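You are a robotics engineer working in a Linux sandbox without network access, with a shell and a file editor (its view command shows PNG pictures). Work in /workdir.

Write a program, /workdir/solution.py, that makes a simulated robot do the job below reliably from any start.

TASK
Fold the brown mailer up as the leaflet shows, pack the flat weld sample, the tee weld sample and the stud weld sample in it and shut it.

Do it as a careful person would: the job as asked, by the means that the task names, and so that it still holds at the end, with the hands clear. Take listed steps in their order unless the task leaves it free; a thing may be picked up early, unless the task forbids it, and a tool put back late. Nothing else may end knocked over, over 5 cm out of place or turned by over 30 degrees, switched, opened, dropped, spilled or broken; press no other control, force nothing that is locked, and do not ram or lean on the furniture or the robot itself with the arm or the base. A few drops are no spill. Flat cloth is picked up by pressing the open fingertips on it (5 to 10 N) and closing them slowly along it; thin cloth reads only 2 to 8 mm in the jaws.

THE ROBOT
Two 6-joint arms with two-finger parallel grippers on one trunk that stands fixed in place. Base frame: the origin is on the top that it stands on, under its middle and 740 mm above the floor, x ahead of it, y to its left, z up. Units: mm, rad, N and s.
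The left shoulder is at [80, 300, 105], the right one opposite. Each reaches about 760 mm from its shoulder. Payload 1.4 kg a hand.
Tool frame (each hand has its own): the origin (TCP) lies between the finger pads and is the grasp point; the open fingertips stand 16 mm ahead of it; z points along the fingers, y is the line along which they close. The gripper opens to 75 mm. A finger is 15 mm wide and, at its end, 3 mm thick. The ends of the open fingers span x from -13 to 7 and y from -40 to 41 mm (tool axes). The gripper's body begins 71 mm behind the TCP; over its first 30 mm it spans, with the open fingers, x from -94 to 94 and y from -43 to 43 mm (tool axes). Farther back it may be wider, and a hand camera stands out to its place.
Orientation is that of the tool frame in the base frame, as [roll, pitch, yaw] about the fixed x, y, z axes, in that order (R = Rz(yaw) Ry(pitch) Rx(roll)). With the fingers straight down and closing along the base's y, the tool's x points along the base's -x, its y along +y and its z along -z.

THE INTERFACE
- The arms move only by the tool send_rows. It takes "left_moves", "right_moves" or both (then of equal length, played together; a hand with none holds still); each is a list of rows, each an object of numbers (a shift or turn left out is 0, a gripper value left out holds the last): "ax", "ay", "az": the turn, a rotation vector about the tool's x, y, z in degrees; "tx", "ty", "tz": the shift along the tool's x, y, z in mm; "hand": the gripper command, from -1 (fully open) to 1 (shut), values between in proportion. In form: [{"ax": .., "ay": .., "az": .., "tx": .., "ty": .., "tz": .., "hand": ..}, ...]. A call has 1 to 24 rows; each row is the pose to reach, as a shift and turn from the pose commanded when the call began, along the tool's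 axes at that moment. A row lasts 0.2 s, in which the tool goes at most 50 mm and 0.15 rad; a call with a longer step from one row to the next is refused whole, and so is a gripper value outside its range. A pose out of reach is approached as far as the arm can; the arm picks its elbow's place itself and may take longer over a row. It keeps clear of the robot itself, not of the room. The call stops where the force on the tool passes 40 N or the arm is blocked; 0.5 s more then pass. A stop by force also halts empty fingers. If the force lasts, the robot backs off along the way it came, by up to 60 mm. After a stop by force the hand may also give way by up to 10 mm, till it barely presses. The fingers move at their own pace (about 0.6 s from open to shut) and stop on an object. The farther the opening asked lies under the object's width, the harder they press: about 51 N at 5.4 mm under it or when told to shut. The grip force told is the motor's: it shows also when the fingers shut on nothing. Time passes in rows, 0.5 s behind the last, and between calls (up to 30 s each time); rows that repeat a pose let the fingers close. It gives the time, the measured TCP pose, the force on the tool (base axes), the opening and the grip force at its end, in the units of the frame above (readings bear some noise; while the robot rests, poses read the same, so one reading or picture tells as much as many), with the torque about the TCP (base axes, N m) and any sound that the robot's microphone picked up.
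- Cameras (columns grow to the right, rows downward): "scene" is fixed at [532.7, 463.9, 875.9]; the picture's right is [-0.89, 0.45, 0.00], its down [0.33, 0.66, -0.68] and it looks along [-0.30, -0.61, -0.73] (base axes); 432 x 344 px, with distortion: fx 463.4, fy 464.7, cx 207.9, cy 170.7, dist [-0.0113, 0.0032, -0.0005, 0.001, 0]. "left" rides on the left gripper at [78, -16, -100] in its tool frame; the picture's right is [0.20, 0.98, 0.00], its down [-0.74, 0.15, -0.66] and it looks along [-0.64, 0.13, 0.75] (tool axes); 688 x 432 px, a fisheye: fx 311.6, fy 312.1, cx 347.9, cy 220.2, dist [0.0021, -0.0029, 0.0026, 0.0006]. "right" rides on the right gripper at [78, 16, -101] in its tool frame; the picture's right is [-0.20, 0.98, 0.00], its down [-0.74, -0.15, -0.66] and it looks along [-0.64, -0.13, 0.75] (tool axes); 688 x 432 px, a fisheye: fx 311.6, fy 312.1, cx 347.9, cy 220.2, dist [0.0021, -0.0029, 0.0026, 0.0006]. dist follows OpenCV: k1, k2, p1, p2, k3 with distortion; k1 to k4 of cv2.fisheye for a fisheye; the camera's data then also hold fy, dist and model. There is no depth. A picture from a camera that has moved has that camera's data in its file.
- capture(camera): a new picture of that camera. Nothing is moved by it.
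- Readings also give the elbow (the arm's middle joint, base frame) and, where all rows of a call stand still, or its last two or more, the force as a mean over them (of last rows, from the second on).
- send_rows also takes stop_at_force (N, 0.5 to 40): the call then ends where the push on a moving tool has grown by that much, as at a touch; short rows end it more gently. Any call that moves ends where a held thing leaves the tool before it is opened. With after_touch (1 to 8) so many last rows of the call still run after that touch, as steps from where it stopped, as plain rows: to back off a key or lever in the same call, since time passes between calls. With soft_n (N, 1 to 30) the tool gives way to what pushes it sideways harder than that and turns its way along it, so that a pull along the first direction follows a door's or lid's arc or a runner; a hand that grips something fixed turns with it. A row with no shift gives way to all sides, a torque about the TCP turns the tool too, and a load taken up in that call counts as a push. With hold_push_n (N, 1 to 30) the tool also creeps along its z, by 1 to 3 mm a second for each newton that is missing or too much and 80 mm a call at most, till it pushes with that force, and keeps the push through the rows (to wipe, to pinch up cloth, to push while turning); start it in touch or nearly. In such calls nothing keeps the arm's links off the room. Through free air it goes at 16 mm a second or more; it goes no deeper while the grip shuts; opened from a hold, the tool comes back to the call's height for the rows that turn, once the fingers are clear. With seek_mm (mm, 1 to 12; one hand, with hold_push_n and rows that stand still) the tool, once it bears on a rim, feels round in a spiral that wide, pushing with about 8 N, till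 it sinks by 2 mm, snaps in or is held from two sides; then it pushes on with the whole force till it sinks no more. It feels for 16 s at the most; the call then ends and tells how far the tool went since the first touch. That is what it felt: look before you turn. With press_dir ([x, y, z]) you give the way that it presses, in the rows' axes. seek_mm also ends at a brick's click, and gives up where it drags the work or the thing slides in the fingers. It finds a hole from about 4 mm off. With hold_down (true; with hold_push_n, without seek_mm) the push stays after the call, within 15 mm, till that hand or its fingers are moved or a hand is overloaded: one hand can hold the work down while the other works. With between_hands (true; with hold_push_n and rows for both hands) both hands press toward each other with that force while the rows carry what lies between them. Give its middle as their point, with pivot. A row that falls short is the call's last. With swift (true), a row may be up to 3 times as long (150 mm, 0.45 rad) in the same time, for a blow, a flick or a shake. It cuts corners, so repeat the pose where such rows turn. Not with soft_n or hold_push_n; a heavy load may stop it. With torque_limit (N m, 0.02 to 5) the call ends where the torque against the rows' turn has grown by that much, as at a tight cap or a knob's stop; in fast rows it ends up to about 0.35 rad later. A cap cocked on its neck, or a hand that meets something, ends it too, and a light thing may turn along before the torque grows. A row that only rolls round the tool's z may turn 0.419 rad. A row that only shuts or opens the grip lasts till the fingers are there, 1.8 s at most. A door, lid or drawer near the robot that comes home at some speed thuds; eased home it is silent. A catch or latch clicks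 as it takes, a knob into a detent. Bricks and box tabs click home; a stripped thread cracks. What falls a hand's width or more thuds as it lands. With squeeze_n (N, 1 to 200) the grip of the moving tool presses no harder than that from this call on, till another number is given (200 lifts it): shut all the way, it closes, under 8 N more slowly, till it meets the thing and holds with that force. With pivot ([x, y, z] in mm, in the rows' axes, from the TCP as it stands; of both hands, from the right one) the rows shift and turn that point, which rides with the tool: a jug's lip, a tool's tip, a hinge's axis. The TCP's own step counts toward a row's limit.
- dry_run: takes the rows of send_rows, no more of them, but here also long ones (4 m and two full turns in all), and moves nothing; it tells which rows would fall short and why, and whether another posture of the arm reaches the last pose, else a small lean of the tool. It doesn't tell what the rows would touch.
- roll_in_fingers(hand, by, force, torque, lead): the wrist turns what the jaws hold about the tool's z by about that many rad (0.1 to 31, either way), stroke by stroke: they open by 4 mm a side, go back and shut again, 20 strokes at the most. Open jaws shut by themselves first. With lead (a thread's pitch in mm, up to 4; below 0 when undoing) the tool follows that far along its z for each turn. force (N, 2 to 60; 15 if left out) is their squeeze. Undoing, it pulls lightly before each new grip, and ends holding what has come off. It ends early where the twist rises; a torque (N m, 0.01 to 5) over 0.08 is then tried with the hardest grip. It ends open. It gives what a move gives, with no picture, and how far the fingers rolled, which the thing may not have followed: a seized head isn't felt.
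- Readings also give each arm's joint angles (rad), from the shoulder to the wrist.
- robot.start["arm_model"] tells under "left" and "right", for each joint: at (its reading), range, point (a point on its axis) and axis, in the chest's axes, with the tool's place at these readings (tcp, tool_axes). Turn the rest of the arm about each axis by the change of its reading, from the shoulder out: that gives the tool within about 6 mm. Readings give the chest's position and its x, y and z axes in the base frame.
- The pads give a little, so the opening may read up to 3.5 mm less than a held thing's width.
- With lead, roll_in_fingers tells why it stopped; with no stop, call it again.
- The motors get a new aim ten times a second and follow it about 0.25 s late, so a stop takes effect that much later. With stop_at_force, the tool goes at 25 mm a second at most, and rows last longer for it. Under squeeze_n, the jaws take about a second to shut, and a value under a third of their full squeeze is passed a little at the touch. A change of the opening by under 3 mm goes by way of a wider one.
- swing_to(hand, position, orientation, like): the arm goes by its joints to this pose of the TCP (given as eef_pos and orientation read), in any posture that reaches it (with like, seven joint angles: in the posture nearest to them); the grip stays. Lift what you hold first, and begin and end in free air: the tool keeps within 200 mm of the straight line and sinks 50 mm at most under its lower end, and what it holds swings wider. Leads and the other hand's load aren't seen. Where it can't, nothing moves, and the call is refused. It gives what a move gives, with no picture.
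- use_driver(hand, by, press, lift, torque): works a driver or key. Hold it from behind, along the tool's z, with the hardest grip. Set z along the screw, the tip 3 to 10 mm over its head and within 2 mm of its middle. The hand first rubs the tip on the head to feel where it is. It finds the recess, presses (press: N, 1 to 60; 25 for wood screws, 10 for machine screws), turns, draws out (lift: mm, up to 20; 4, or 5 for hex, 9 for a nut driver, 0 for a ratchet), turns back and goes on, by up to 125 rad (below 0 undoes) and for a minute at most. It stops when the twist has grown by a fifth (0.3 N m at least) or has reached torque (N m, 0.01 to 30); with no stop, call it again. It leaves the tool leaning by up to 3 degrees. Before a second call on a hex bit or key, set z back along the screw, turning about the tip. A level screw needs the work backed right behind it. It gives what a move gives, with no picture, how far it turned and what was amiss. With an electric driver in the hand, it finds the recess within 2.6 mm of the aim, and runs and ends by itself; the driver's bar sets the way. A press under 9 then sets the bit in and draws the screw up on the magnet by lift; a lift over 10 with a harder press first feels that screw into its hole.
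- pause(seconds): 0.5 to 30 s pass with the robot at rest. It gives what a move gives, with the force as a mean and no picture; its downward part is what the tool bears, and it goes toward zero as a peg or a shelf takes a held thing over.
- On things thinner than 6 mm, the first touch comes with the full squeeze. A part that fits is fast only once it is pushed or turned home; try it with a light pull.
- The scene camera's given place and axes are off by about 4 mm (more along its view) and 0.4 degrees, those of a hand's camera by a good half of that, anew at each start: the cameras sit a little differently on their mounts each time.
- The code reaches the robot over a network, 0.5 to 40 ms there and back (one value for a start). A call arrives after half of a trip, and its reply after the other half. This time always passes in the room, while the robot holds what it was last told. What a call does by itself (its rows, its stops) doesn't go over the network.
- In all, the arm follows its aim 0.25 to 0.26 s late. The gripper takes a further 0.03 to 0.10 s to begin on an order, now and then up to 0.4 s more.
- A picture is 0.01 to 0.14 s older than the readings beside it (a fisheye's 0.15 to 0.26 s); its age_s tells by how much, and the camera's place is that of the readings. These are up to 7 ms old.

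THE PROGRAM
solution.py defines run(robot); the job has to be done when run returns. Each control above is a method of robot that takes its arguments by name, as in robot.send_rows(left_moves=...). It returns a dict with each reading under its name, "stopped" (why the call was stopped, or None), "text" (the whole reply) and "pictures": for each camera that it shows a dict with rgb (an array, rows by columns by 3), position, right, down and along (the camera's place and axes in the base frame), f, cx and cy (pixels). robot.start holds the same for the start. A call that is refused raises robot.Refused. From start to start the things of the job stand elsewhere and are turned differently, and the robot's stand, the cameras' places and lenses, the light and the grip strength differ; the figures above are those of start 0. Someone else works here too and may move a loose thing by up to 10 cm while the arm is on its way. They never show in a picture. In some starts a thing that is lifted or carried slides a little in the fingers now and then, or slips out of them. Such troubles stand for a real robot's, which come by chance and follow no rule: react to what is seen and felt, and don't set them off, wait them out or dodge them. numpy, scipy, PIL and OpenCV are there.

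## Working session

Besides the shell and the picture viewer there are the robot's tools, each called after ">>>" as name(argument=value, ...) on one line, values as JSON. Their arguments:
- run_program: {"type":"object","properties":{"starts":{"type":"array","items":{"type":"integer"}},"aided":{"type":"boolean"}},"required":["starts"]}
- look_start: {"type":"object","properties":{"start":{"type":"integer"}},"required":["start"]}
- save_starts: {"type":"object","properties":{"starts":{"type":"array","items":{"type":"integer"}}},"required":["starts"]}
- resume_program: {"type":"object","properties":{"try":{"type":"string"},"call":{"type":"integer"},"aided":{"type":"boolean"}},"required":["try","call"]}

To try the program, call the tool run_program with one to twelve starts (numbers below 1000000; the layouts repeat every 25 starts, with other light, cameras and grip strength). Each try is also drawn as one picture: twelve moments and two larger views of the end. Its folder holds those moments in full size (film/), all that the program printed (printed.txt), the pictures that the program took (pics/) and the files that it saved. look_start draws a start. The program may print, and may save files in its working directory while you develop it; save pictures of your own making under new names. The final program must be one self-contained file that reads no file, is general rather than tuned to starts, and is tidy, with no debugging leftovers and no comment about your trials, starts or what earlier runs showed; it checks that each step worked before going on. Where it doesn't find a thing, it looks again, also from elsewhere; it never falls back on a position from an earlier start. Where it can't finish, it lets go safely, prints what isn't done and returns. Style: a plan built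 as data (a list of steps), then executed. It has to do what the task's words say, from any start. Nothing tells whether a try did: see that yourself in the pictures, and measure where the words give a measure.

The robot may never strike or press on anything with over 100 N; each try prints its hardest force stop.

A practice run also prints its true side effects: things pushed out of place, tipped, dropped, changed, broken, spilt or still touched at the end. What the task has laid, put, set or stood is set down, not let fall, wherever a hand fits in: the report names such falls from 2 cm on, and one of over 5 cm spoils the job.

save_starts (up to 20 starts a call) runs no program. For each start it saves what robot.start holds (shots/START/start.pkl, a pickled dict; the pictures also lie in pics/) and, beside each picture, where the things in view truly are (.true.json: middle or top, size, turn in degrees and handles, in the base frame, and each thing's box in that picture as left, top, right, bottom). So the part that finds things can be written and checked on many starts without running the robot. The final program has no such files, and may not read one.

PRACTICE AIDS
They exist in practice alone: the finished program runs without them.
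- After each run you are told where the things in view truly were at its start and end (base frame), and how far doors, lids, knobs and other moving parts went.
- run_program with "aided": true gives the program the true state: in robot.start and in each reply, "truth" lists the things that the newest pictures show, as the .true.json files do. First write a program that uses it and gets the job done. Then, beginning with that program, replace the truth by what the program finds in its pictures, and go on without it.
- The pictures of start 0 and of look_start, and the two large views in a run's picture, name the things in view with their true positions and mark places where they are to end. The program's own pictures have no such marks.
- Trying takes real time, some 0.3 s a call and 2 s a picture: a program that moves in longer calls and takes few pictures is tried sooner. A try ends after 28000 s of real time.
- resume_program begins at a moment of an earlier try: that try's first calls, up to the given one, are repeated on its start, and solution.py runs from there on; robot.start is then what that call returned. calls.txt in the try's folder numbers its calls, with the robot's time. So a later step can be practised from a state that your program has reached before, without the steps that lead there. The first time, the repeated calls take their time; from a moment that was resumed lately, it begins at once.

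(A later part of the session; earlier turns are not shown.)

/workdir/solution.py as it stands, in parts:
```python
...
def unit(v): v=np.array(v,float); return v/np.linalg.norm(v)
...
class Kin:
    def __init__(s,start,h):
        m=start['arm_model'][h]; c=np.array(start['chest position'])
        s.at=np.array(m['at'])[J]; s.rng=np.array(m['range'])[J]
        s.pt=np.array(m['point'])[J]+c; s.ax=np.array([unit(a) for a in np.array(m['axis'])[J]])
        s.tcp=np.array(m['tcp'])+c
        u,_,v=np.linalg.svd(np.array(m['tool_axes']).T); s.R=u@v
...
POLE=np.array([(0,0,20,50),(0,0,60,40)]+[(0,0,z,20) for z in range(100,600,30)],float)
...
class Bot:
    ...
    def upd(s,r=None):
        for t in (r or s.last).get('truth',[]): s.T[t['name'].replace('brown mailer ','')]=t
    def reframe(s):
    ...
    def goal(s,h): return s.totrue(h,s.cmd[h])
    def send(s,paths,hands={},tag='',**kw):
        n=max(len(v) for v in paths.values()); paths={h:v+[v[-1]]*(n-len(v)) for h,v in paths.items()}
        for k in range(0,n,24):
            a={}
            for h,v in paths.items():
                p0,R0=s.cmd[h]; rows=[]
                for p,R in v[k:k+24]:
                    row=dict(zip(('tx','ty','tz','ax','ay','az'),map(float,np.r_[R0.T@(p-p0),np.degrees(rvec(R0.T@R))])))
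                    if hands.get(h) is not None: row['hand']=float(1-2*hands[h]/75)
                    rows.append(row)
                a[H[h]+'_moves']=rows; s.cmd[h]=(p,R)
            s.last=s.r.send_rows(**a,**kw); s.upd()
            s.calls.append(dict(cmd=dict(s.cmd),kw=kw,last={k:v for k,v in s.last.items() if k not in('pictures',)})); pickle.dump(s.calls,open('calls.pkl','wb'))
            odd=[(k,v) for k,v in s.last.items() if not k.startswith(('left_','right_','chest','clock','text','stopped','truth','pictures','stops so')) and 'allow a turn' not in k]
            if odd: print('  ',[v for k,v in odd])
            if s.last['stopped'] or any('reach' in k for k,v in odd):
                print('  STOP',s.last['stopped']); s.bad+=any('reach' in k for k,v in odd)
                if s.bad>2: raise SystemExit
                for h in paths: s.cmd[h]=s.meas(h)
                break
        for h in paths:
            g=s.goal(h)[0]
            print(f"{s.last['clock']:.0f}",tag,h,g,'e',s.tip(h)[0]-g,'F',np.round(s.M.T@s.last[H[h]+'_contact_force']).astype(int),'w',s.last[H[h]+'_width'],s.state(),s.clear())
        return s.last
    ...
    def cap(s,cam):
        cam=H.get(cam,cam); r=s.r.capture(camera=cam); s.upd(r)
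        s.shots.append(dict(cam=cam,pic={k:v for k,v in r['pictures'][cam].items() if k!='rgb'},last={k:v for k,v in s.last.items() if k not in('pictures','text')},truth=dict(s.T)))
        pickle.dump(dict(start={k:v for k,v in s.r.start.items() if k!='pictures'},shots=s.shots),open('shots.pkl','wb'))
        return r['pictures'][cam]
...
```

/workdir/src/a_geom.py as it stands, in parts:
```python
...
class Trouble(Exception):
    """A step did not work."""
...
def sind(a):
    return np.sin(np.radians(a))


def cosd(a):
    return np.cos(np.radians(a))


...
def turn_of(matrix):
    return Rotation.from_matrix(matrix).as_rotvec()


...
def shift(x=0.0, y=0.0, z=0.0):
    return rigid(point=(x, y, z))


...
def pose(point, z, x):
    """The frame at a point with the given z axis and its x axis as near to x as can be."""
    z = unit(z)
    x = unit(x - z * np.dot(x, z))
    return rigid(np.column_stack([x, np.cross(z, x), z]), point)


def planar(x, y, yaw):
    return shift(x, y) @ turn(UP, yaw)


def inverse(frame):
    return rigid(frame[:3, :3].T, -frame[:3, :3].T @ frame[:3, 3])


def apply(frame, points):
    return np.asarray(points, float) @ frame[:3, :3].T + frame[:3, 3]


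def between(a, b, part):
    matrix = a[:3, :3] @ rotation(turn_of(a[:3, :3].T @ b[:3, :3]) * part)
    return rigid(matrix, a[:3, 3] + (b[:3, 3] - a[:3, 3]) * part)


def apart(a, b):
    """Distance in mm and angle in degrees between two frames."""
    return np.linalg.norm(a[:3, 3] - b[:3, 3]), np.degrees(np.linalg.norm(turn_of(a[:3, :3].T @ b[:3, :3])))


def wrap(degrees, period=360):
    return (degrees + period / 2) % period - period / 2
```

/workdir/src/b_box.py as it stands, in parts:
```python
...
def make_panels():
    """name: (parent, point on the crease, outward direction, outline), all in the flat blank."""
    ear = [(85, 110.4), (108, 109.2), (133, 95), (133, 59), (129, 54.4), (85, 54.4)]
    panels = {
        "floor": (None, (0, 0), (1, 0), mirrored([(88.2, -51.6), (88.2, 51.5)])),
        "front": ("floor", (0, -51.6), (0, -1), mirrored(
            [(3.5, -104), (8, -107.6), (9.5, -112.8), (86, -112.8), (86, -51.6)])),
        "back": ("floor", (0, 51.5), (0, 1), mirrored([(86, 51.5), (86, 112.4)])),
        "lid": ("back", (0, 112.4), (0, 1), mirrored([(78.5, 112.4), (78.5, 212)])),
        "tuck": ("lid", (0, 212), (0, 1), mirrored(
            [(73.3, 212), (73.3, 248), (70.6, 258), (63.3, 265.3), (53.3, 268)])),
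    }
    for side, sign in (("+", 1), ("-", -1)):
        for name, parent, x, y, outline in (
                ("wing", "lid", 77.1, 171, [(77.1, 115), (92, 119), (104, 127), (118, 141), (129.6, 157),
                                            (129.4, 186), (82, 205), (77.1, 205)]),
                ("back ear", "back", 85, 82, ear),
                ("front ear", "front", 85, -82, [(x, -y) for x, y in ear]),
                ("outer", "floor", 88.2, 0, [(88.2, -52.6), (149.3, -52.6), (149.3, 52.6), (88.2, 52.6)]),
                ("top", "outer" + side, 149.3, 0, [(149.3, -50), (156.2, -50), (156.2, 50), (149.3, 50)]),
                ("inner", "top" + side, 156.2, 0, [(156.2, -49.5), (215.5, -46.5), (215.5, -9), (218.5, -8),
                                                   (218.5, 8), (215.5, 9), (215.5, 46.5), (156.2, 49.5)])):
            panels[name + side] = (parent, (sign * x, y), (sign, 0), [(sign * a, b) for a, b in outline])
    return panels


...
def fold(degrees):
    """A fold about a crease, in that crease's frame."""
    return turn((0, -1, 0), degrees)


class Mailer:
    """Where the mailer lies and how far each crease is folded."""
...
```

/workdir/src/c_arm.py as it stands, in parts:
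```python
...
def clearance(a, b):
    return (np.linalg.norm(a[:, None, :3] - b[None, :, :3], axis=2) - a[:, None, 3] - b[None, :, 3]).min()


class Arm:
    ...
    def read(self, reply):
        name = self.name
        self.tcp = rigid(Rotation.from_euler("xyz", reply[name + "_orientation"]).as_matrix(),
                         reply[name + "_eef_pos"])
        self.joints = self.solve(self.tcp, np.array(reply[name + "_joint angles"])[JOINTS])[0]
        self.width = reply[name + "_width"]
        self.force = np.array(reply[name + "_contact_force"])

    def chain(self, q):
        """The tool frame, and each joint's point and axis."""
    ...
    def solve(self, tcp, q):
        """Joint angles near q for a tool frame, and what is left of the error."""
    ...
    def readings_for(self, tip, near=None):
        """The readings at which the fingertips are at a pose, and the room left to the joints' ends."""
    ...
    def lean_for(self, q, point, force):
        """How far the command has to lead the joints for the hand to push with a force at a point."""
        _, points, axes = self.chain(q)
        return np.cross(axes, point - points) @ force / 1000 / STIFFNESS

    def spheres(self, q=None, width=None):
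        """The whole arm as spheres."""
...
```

```bash
cd /workdir
cat > src/d_rig.py <<'E'

# ---------------------------------------------------------------- moving

ROW_MM, ROW_DEGREES = 42, 7.5
GIVE = 0.12  # mm / N, of the links and pads
NO_PUSH = np.zeros(3)


class Rig:
    """Moves the fingertips to poses in the base frame."""

    def __init__(self, robot):
        self.robot = robot
        self.arms = {hand: Arm(robot.start, hand) for hand in HANDS}
        self.push = dict.fromkeys(HANDS, NO_PUSH)
        self.sounds = []

    def take(self, reply):
        for arm in self.arms.values():
            arm.read(reply)
        self.sounds += [str(value) for key, value in reply.items() if "sound" in key or "heard" in key]
        return reply

    def send(self, hand, frames, width=None, **options):
        """Plays tool frames, one a row. Gives why that ended early, or None."""
        arm = self.arms[hand]
        rows = []
        for before, frame in zip([arm.commanded] + frames, frames):
            mm, degrees = apart(before, frame)
            n = int(max(mm / 48, degrees / 8.3)) + 1
            rows += [between(before, frame, (i + 1) / n) for i in range(n)]
        for first in range(0, len(rows), 24):
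            moves = []
            for frame in rows[first:first + 24]:
                step = inverse(arm.commanded) @ frame
                values = np.r_[step[:3, 3], np.degrees(turn_of(step[:3, :3]))]
                moves.append(dict(zip(("tx", "ty", "tz", "ax", "ay", "az"), values.tolist())))
                if width is not None:
                    moves[-1]["hand"] = float(1 - np.clip(width, 0, 75) / 37.5)
            reply = self.take(self.robot.send_rows(**{hand + "_moves": moves}, **options))
            arm.commanded = frame
            stop = reply["stopped"] or next((str(value) for key, value in reply.items() if "reach" in key), None)
            if stop:
                arm.commanded, arm.goal, arm.trim, self.push[hand] = arm.tcp, arm.tip(), np.zeros(6), NO_PUSH
                return stop
        return None

    def command(self, hand, tip, push=NO_PUSH, near=None):
        """The joint command for the fingertips to be at a pose and push with a force."""
        arm = self.arms[hand]
        q, room = arm.readings_for(shift(*(GIVE * push)) @ tip, arm.joints if near is None else near)
        if room < -0.1:
            raise Trouble("a pose is out of the %s arm's reach" % hand)
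        q = q + arm.trim + arm.lean_for(q, tip[:3, 3], push)
        return np.clip(q, arm.range[:, 0] + 0.012, arm.range[:, 1] - 0.012)

    def move(self, hand, tips, width=None, push=NO_PUSH, mm=30, degrees=6, rest=0, **options):
        """Goes in straight lines through poses; the push is reached at the first of them."""
        arm = self.arms[hand]
        frames, q, push = [], arm.joints, np.asarray(push, float)
        for tip in tips:
            distance, angle = apart(arm.goal, tip)
            n = int(max(distance / mm, angle / degrees, np.linalg.norm(push - self.push[hand]) / 7)) + 1
            for part in np.arange(1, n + 1) / n:
                q = self.command(hand, between(arm.goal, tip, part), self.push[hand] * (1 - part) + push * part, q)
                frames.append(arm.chain(q)[0])
            arm.goal, self.push[hand] = tip, push
        return self.send(hand, frames + frames[-1:] * rest, width, **options)

    def grip(self, hand, width, squeeze=200):
        """Works the jaws where the hand stands. Gives the opening."""
        arm = self.arms[hand]
        self.send(hand, [arm.commanded] * 2, width, squeeze_n=squeeze)
        return arm.width

    def settle(self, hand, mm=1.5):
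        """Leads the command until the soft joints have the fingertips at their goal."""
        arm = self.arms[hand]
        for _ in range(3):
            distance, angle = apart(arm.tip(), arm.goal)
            if distance < mm and angle < mm:
                break
            error = arm.readings_for(arm.goal, arm.joints)[0] - arm.joints
            arm.trim = np.clip(arm.trim + 0.75 * error, -0.08, 0.08)
            self.move(hand, [arm.goal], push=self.push[hand], rest=1)

    def rise(self, hand, height):
        """Straight up till the fingertips have that height, as far as the wrist allows."""
        arm = self.arms[hand]
        for z in np.arange(height, arm.goal[2, 3], -15):
            tip = shift(z=z - arm.goal[2, 3]) @ arm.goal
            if arm.readings_for(tip, arm.joints)[1] > -0.08:
                return self.move(hand, [tip])

    def travel(self, hand, tip, width=None, over=110):
        """Goes by the joints to a pose, with the fingertips kept above a height on the way."""
        arm = self.arms[hand]
        self.rise(hand, over)
        arm.trim, self.push[hand] = np.zeros(6), NO_PUSH
        above = shift(z=max(0, over - tip[2, 3])) @ tip
        first = arm.solve(arm.commanded, arm.joints)[0]
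        last = arm.readings_for(above, arm.readings_for(tip)[0])[0]
        last = np.clip(last, arm.range[:, 0] + 0.02, arm.range[:, 1] - 0.02)
        line = [first + (last - first) * part for part in np.linspace(0, 1, 21)]
        tips = [arm.tip(q) for q in line]
        steps = np.array([apart(a, b) for a, b in zip(tips, tips[1:])]).max(0) * 20
        n = int(max(steps[0] / ROW_MM, steps[1] / ROW_DEGREES)) + 1
        floor = min(over, tips[0][2, 3], tips[-1][2, 3])
        frames = []
        for part in np.arange(1, n + 1) / n:
            q = first + (last - first) * part
            lack = floor - arm.tip(q)[2, 3]
            if lack > 0:
                q = arm.readings_for(shift(z=lack) @ arm.tip(q), q)[0]
            frames.append(arm.chain(np.clip(q, arm.range[:, 0] + 0.02, arm.range[:, 1] - 0.02))[0])
        arm.goal = tips[-1]
        stop = self.send(hand, frames, width, squeeze_n=200)
        if stop:
            raise Trouble("the %s hand was stopped on its way: %s" % (hand, stop))
        return self.move(hand, [tip], rest=1)

    def park(self, hand):
        """Takes a hand out of the other's way."""
        side = -self.arms[hand].side
        self.travel(hand, pose((300, 340 * side, 140), (0.2, 0, -1), np.array([-1.0, 0, 0])), over=130)

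    def wait(self, seconds):
        self.take(self.robot.pause(seconds=seconds))

    def room(self, hand, tips, width=20):
        """How well an arm can take these poses in turn: the least of its joints' and the pole's margins."""
        arm, q, least = self.arms[hand], None, np.inf
        for tip in tips:
            q, room = arm.readings_for(tip, q)
            least = min(least, 100 * room, clearance(arm.spheres(q, width), POLE))
        return least

    def way_round(self, hand, tips):
        """Which of the hand's two ways round suits these poses better."""
        return max((np.eye(4), HALF_TURN), key=lambda flip: self.room(hand, [tip @ flip for tip in tips]))

E
cat > src/g_job.py <<'E'

# ---------------------------------------------------------------- folding

KEPT = 0.6  # the part of a held fold that a crease keeps
ALONG = np.array([0.0, 1.0, 0.0])


def astride(crease, at, tilt, width, inside):
    """The inner fingertip on the parent panel by a crease, the jaws spanning the flap, tilted over it."""
    return crease @ shift(-inside, at, CARD / 2) @ fold(tilt) @ pose((width / 2, 0, 0), -UP, ALONG)


def clasp(crease, at, angle, radius):
    """The jaws about a flap, pointing at its crease."""
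    return crease @ shift(0, at, 0) @ fold(angle) @ pose((radius, 0, 0), (-1, 0, 0), ALONG)


class Job:
    def __init__(self, robot):
        self.rig = Rig(robot)
        self.eyes = Eyes(self.rig)

    @property
    def mailer(self):
        return self.eyes.mailer

    def only(self, hand):
        """Makes sure that the other hand is out of the way."""
        other = HANDS[hand == "left"]
        if abs(self.rig.arms[other].goal[1, 3]) < 290:
            self.rig.park(other)

    def slide(self, hand, goal, point):
        """Drags the blank to a place with two fingertips pressed on one of its flat parts."""
        rig = self.rig
        self.only(hand)
        for _ in range(5):
            here = self.mailer.place
            error = np.r_[np.subtract(goal, here)[:2], wrap(goal[2] - here[2])]
            if np.hypot(*error[:2]) < 10 and abs(error[2]) < 3:
                return
            ways = [pose((*point, CARD), -UP, np.array([cosd(a), sind(a), 0])) for a in range(0, 360, 45)]
            way = max(ways, key=lambda w: rig.room(hand, [planar(*(here + error * t)) @ w for t in (0, 0.5, 1)], 60))
            rig.travel(hand, shift(z=70) @ planar(*here) @ way, 60, over=90)
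            self.eyes.look(hand)
            here = self.mailer.place
            error = np.r_[np.subtract(goal, here)[:2], wrap(goal[2] - here[2])]
            tips = [planar(*(here + error * t)) @ way for t in np.linspace(0, 1, 6)]
            rig.move(hand, [shift(z=8) @ tips[0]], rest=1)
            rig.move(hand, tips[:1], push=-9 * UP, mm=5, rest=1)
            drag = np.r_[unit(tips[-1][:2, 3] - tips[0][:2, 3]) * 2, -9]
            rig.move(hand, tips, push=drag, mm=15, degrees=3, rest=2)
            self.eyes.carried(hand, tips[0])
            rig.move(hand, [rig.arms[hand].tip()], push=NO_PUSH)
            rig.rise(hand, 70)
            self.eyes.look(hand)
        raise Trouble("the blank can't be slid into place")

    def raise_flap(self, hand, names, at, length, wanted):
        """Prises a flat flap up with one hand and creases it, so that it stands by itself."""
        rig, name = self.rig, names[0]
        self.only(hand)
        crease = self.mailer.crease(name)
        flip = rig.way_round(hand, [astride(crease, at, -3, 75, 10), clasp(crease, at, 148, 12)])
        for attempt in range(9):
            angle = sum(self.mailer.angles[n] for n in names)
            if attempt and angle > wanted:
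                return
            inside = min(11, 70.5 - length * cosd(angle))
            hover = shift(z=max(55, 25 + length * sind(angle))) @ astride(crease, at, -3, 75, inside) @ flip
            if attempt == 0:
                rig.travel(hand, hover, 75, over=90)
                self.eyes.look(hand)
                crease = self.mailer.crease(name)
            width = self.pinch(hand, lambda tilt, w: astride(crease, at, tilt, w, inside) @ flip, angle, length, inside)
            if width < 25:
                self.overfold(hand, lambda a, r: clasp(crease, at, a, r) @ flip, names)
            rig.rise(hand, 80)
            rig.move(hand, [shift(z=80) @ astride(crease, at, 0, 75, inside) @ flip], 75, rest=1, squeeze_n=200)
            self.eyes.look(hand)
            crease = self.mailer.crease(name)
        raise Trouble("the %s doesn't stay up" % name)

    def pinch(self, hand, at, angle, length, inside):
        """One stroke with the inner finger pinning the card and the outer one lifting the flap's edge."""
        rig, down = self.rig, -20 * UP
        opening = min(75, length * cosd(angle) + inside + (4.5 if angle < 10 else 10))
        rig.move(hand, [shift(z=9) @ at(-3, opening)], opening, rest=1)
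        rig.settle(hand)
        rig.move(hand, [at(-3, opening)], push=down, mm=4, rest=1)
        steep = angle > 24
        width = rig.grip(hand, 0 if angle > 10 else length - 8, 14 if angle < 3 or steep else 9)
        top = 22 if steep else min(40, 16 + 2.5 * angle)
        for tilt in np.linspace(-3, top, 4)[1:] if angle > 10 else [top]:
            if width < 25 or rig.move(hand, [at(tilt, width)], push=down, degrees=3):
                break
            width = rig.arms[hand].width
        if width < 25:
            return width
        rig.wait(7)
        rig.move(hand, [at(tilt, 75)], 75, push=down, rest=1, squeeze_n=200)
        rig.move(hand, [shift(z=15) @ at(tilt, 75)])
        return 75

    def overfold(self, hand, at, names):
        """With the flap between the jaws: folds it far over and holds it till the crease has set."""
        rig, radius = self.rig, 12 + 6 * len(names)
        rig.move(hand, [at(108, radius)], 0, rest=2)
        rig.grip(hand, 0, 40)
        rig.move(hand, [at(a, radius) for a in (120, 135, 150)], degrees=4, rest=1)
        rig.settle(hand, 2.5)
        rig.wait(15)
        rig.move(hand, [at(a, radius) for a in (135, 120, 105, 92)], degrees=4)
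        rig.grip(hand, 40)
        for name in names:
            self.eyes.expect(name, KEPT * 148 / len(names))

E
cat > dev/devtail.py <<'E'

# ================= DEV =================
import pickle, os
np.set_printoptions(suppress=True, precision=1, linewidth=200)
LOG=open('log.txt','w')
def print(*a): LOG.write(' '.join(str(x) for x in a)+'\n'); LOG.flush()
NAMES={'front wall':'front','back wall':'back','lid':'lid','tuck flap':'tuck'}
for _s,_n in(('+','right'),('-','left')): NAMES.update({f'{_n} lid wing':'wing'+_s,f'{_n} back ear':'back ear'+_s,f'{_n} front ear':'front ear'+_s,f'{_n} outer wall':'outer'+_s,f'{_n} wall top':'top'+_s,f'{_n} inner wall':'inner'+_s})
CAL={3:dict(right=[0.37,-0.35,1.4,-0.36,0.23,0.03],left=[-1.03,1.58,-1.44,4.2,3.87,0.97])}
class Dev: truth=Mailer(); things={}; seen=set(); shots=[]; marks=[]; calls=0; clock=0; shown={}; V=1; tilt=0; z=2
def note_truth(r):
    if 'truth' not in r: return
    Dev.seen=set()
    for t in r['truth']:
        n=t['name'].replace('brown mailer ',''); Dev.things[n]=t
        if n in NAMES: Dev.truth.angles[NAMES[n]]=t['now']; Dev.seen.add(NAMES[n])
        if n=='brown mailer': Dev.truth.place=np.array([*t['centre'][:2],t['yaw']],float); Dev.tilt=t['tilt']; Dev.z=t['centre'][2]; Dev.seen.add('floor')
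def changes():
    out=[]; p=Dev.truth.place; o=Dev.shown.get('p')
    if o is None or np.hypot(*(p-o)[:2])>1.5 or abs(p[2]-o[2])>1.5: Dev.shown['p']=p.copy(); out.append('M%d,%d,%d'%tuple(p))
    if Dev.tilt>1 or Dev.z>3: out.append(f't{Dev.tilt}z{Dev.z:.0f}')
    for n,a in Dev.truth.angles.items():
        if abs(a-Dev.shown.get(n,0))>1.9: Dev.shown[n]=a; out.append(f"{n.replace('front ear','fe').replace('back ear','be')}={a:.0f}")
    return ' '.join(out)
def I(v): return ','.join('%d'%round(x) for x in v)
_take=Rig.take
def take(s,r):
    Dev.calls+=1; Dev.clock=r['clock']; note_truth(r); n=len(s.sounds); _take(s,r)
    odd=[(k,v) for k,v in r.items() if not k.startswith(('left_','right_','chest','clock','text','stopped','truth','pictures','stops so')) and 'allow a turn' not in k]
    if odd: print('  ',odd)
    return r
Rig.take=take
_send=Rig.send
def send(s,hand,frames,width=None,**o):
    a=s.arms[hand]; g=a.goal; stop=_send(s,hand,frames,width,**o); M=inverse(Dev.truth.frame()); c=changes()
    gap=clearance(s.arms['left'].spheres(),s.arms['right'].spheres())
    if Dev.V>1 or c or stop or gap<10: print(Dev.calls,hand[0],I(apply(M,g[:3,3])),'e',I(M[:3,:3]@(a.tip()[:3,3]-g[:3,3])),'F',I(M[:3,:3]@a.force),'w%.1f'%a.width,c,'GAP%d'%gap if gap<10 else '',('STOP '+stop[:90]) if stop else '')
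    return stop
Rig.send=send
_wait=Rig.wait
def wait(s,t): _wait(s,t); c=changes(); c and print(Dev.calls,'wait',c)
Rig.wait=wait
def mark(job,label):
    rig=job.rig; print('==',Dev.calls,label,'t=%.0f'%Dev.clock)
    Dev.marks.append(dict(calls=Dev.calls,clock=Dev.clock,label=label,arms={h:dict(a.__dict__) for h,a in rig.arms.items()},push=dict(rig.push),eyes=job.eyes.dump(),job={k:v for k,v in job.__dict__.items() if k not in('rig','eyes')},truth=(Dev.truth.place.copy(),dict(Dev.truth.angles)),things=dict(Dev.things)))
    Dev.marks[-1]=pickle.loads(pickle.dumps(Dev.marks[-1])); pickle.dump(Dev.marks,open('marks.pkl','wb'))
def begin(robot,start,run=None):
    import glob
    if 'arm_model' not in robot.start or run:
        st=pickle.load(open(f'/workdir/shots/{start%25}/start.pkl','rb'))
        robot.start.setdefault('arm_model',st['arm_model'])
    note_truth(robot.start); job=Job(robot)
    if run:
        m=[m for m in pickle.load(open(glob.glob(f'/workdir/runs/{run}_*/marks.pkl')[0],'rb')) if abs(m['clock']-robot.start['clock'])<.3][-1]
        for h,a in job.rig.arms.items(): a.__dict__.update(m['arms'][h])
        job.rig.push=m['push']; job.eyes.load(m['eyes']); job.__dict__.update(m['job']); Dev.calls=m['calls']; Dev.truth=Mailer(*m['truth']); Dev.things=m['things']; note_truth(robot.start); Dev.clock=m['clock']; changes()
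    elif getattr(job.eyes,'cheat',0):
        for h,a in job.rig.arms.items(): a.offsets=np.radians(CAL[start][h]); a.goal=a.tip()
    return job
def do(job,steps):
    try:
        for s in steps: getattr(job,s[0])(*s[1:]); mark(job,s[:3])
    except Trouble as e: print('TROUBLE',e); mark(job,'trouble')
def shot(rig,cam,r):
    Dev.calls+=1; note_truth(r)
    Dev.shots.append(dict(call=Dev.calls,cam=cam,pic={k:v for k,v in r['pictures'][cam].items() if k!='rgb'},q={h:a.joints.copy() for h,a in rig.arms.items()},w={h:a.width for h,a in rig.arms.items()},truth=(Dev.truth.place.copy(),dict(Dev.truth.angles)),seen=set(Dev.seen),things=dict(Dev.things)))
    pickle.dump(Dev.shots,open('shots.pkl','wb'))
E
cat > dev/cheat.py <<'E'
class Eyes:
    cheat=1
    def __init__(s,rig): s.rig=rig; s.mailer=Mailer(Dev.truth.place,dict(Dev.truth.angles))
    def look(s,cam):
        r=s.rig.robot.capture(camera=cam); shot(s.rig,cam,r)
        if r.get('fake'): Dev.truth=Mailer(s.mailer.place,dict(s.mailer.angles)); return
        s.mailer.place=Dev.truth.place.copy(); s.mailer.angles.update({n:Dev.truth.angles[n] for n in Dev.seen if n!='floor'}); c=changes(); c and print(Dev.calls,'look',c)
    def expect(s,name,a,sd=10): s.mailer.angles[name]=a
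    def carried(s,hand,tip0):
        F=s.rig.arms[hand].tip()@inverse(tip0)@s.mailer.frame(); s.mailer.place=np.array([F[0,3],F[1,3],np.degrees(np.arctan2(F[1,0],F[0,0]))])
    def dump(s): return (s.mailer.place,s.mailer.angles)
    def load(s,d): s.mailer=Mailer(*d)
E
cat > dev/mk2 <<'E'
#!/bin/bash
# mk2 [cheat] < experiment : solution.py = src + dev tail + experiment
cd /workdir; cat src/[a-y]_*.py dev/devtail.py $([ -n "$1" ] && echo dev/cheat.py) - > solution.py; python3 -m py_compile solution.py
E
cat > dev/log <<'E'
#!/bin/bash
d=$(ls -d /workdir/runs/* | tail -1); cat $d/log.txt | sed 's/  */ /g' | cut -c1-200 | tail -${1:-150}; tail -8 $d/printed.txt; echo $d
E
chmod +x dev/mk2 dev/log
dev/mk2 cheat <<'E'
def run(robot):
    job=begin(robot,3); Dev.V=2
    do(job,[('slide','right',(330,0,108),(0,70)),('raise_flap','left',['tuck'],-25,56,80)])
E
```

```text
(no output)
```

>>> run_program(starts=[3], aided=true)

```text
start 3: the program ran to its end; ended at 55 s after 49 calls; force stops 0; side effects: none; picture: runs/023_start3/film.png
truly, at the start (base frame, mm): brown mailer middle [223.0, -50.0, 2.0], turned 75.0 degrees; flat weld sample middle [326.0, 233.0, 9.0], turned 83.0 degrees; brown mailer inside top [219.0, -49.0, 3.0], turned 75.0 degrees; tee weld sample middle [134.0, 122.0, 9.0], turned -169.0 degrees; stud weld sample middle [-3.0, 135.0, 11.0], turned 159.0 degrees; brown mailer left front ear middle [274.0, -174.0, 2.0], turned to -0.0 degrees (shut 90.0, open 0.0); brown mailer right inner wall middle [271.0, 130.0, 2.0], turned to -0.0 degrees (shut 90.0, open 0.0); brown mailer right wall top middle [262.0, 98.0, 2.0], turned to -0.0 degrees (shut 90.0, open 0.0); brown mailer left inner wall middle [176.0,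 -229.0, 2.0], turned to -0.0 degrees (shut 90.0, open 0.0); brown mailer left wall top middle [184.0, -198.0, 2.0], turned to -0.0 degrees (shut 90.0, open 0.0); brown mailer left outer wall middle [193.0, -165.0, 2.0], turned to -0.0 degrees (shut 90.0, open 0.0); brown mailer front wall middle [302.0, -71.0, 2.0], turned to 0.0 degrees (shut 90.0, open 0.0); brown mailer right front ear middle [328.0, 34.0, 2.0], turned to -0.0 degrees (shut 90.0, open 0.0); brown mailer right outer wall middle [253.0, 65.0, 2.0], turned to -0.0 degrees (shut 90.0, open 0.0); brown mailer right back ear middle [173.0, 75.0, 2.0], turned to 0.0 degrees (shut 90.0, open 0.0); brown mailer left back ear middle [118.0, -133.0, 2.0], turned to 0.0 degrees (shut 90.0, open 0.0)
truly, at the end (base frame, mm): brown mailer middle [325.0, -26.0, 2.0], turned 91.0 degrees; flat weld sample middle [329.0, 242.0, 9.0], turned 87.0 degrees; brown mailer inside top [321.0, -26.0, 3.0], turned 91.0 degrees; tee weld sample middle [142.0, 128.0, 9.0], turned -145.0 degrees; stud weld sample middle [-3.0, 135.0, 11.0], turned 159.0 degrees; brown mailer back wall middle [243.0, -27.0, 2.0], turned to 0.0 degrees (shut 90.0, open 0.0); brown mailer lid middle [163.0, -28.0, 2.0], turned to 0.0 degrees (shut 90.0, open 0.0); brown mailer right back ear middle [243.0, 81.0, 2.0], turned to 0.3 degrees (shut 90.0, open 0.0); brown mailer left back ear middle [246.0, -134.0, 2.0], turned to 0.3 degrees (shut 90.0, open 0.0); brown mailer right outer wall middle [324.0, 93.0, 2.0], turned to 0.0 degrees (shut 90.0, open 0.0); brown mailer left outer wall middle [326.0, -145.0, 2.0], turned to 0.0 degrees (shut 90.0, open 0.0); brown mailer right lid wing middle [161.0, 72.0, 2.0], turned to 0.3 degrees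 (shut 90.0, open 0.0); brown mailer left lid wing middle [164.0, -127.0, 2.0], turned to 0.0 degrees (shut 90.0, open 0.0); brown mailer front wall middle [407.0, -25.0, 2.0], turned to 0.2 degrees (shut 90.0, open 0.0); brown mailer right wall top middle [323.0, 127.0, 2.0], turned to 0.1 degrees (shut 90.0, open 0.0); brown mailer left wall top middle [327.0, -179.0, 2.0], turned to -0.0 degrees (shut 90.0, open 0.0)
truly, parts that move: brown mailer left front ear turns from 90 (shut) to 0 (open) degrees: -0 at the start, -0 to -0 on the way, -0 at the end; brown mailer right inner wall turns from 90 (shut) to 0 (open) degrees: -0 at the start, -0 to 0.2 on the way, 0.2 at the end; brown mailer right wall top turns from 90 (shut) to 0 (open) degrees: -0 at the start, -0 to 0.2 on the way, 0.1 at the end; brown mailer left inner wall turns from 90 (shut) to 0 (open) degrees: -0 at the start, -0 to -0 on the way, -0 at the end; brown mailer left wall top turns from 90 (shut) to 0 (open) degrees: -0 at the start, -0 to -0 on the way, -0 at the end; brown mailer left outer wall turns from 90 (shut) to 0 (open) degrees: -0 at the start, -0 to 0.2 on the way, 0 at the end; brown mailer front wall turns from 90 (shut) to 0 (open) degrees: 0 at the start, 0 to 0.2 on the way, 0.2 at the end; brown mailer right front ear turns from 90 (shut) to 0 (open) degrees: -0 at the start, -0 to -0 on the way, 0 at the end
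```

```bash
cd /workdir; dev/log
```

```text
1 r 0,70,90 e -5,0,-3 F 7,-1,1 w60.0 M223,-50,75 
2 r 0,70,73 e -1,2,0 F -1,0,3 w60.0 
4 r 0,70,11 e -3,2,2 F 0,0,3 w60.0 
5 r 0,70,3 e 0,2,0 F 2,0,12 w60.0 
6 r 9,34,3 e -3,6,0 F -5,8,10 w59.6 M297,-33,86 
7 r 6,40,3 e 0,1,1 F 3,1,2 w59.9 
8 r 6,40,70 e 3,1,-3 F 1,-1,-4 w60.0 
10 r 6,40,90 e 4,1,-3 F 1,-1,-2 w60.0 
11 r 0,70,90 e 1,0,0 F 7,-4,2 w60.0 
12 r 0,70,73 e 0,2,1 F 3,-2,2 w60.0 
14 r 0,70,11 e -1,2,1 F 1,0,2 w60.0 
15 r 0,70,3 e 2,1,0 F 4,-1,14 w59.8 
16 r 9,50,3 e -8,8,0 F -7,8,10 w59.5 M313,-31,89 
17 r 1,57,3 e -1,1,1 F -6,4,0 w60.0 
18 r 1,57,70 e 5,-2,-2 F 0,-1,-2 w60.0 
20 r 1,57,90 e 4,0,-1 F 0,-2,-2 w60.0 
21 r 0,70,90 e 0,1,0 F 7,-5,2 w60.0 
22 r 0,70,73 e 0,2,2 F 0,-1,2 w60.0 
24 r 0,70,11 e 1,2,3 F 0,0,2 w60.0 
25 r 0,70,3 e 3,1,0 F 4,-3,9 w60.0 
26 r 7,57,3 e -8,6,0 F -7,8,10 w59.5 M320,-29,90 
27 r 0,63,3 e 0,1,1 F 4,-2,5 w60.0 
28 r 0,63,70 e 4,-1,-4 F 0,-1,-3 w60.0 
30 r 0,63,90 e 5,-1,-4 F -1,0,-2 w60.0 
31 r 0,70,90 e -1,1,-1 F 6,-3,1 w60.0 
32 r 0,70,73 e 0,1,2 F 4,-1,2 w60.0 
34 r 0,70,11 e -1,0,0 F 0,1,2 w60.0 
35 r 0,70,3 e 0,0,-1 F 3,0,15 w60.0 
36 r 5,61,3 e -7,3,0 F -8,6,8 w59.6 M324,-27,90 
37 r -2,64,3 e 1,-2,2 F -4,2,0 w60.0 
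38 r -2,64,70 e 3,-4,-5 F 1,-1,-2 w60.0 
40 r -2,64,90 e 4,-2,-4 F 0,-2,-2 w60.0 
41 r 0,70,90 e -1,0,-1 F -1,1,-3 w60.0 
42 r 0,70,73 e -3,1,-1 F 6,-3,0 w60.0 
44 r 0,70,11 e -1,0,-1 F 0,2,3 w60.0 
45 r 0,70,3 e 1,0,-1 F 3,-1,13 w59.9 
46 r 5,61,3 e -8,4,0 F -5,5,9 w59.6 
47 r -2,66,3 e -1,0,1 F -5,2,1 w60.0 
48 r -2,66,70 e 4,-2,-3 F 0,-1,-2 w60.0 
TROUBLE the blank can't be slid into place
== 49 trouble t=55
/workdir/runs/023_start3
```

```bash
cd /workdir; ls; ls src dev; wc -l src/* dev/*.py
```

```text
__pycache__
dev
pics
runs
shots
solution.py
src
start0
dev:
body.py
cam.py
cheat.py
devtail.py
fake
fit0.py
fit1.py
kfit.py
kin.py
last
lib0.py
log
mk
mk2
mont
off.py
truepic.py

src:
a_geom.py
b_box.py
c_arm.py
d_rig.py
g_job.py
   83 src/a_geom.py
   75 src/b_box.py
  122 src/c_arm.py
  141 src/d_rig.py
  117 src/g_job.py
   21 dev/body.py
   33 dev/cam.py
   12 dev/cheat.py
   67 dev/devtail.py
   59 dev/fit0.py
   23 dev/fit1.py
   22 dev/kfit.py
   36 dev/kin.py
   87 dev/lib0.py
   14 dev/off.py
   13 dev/truepic.py
  925 total
```

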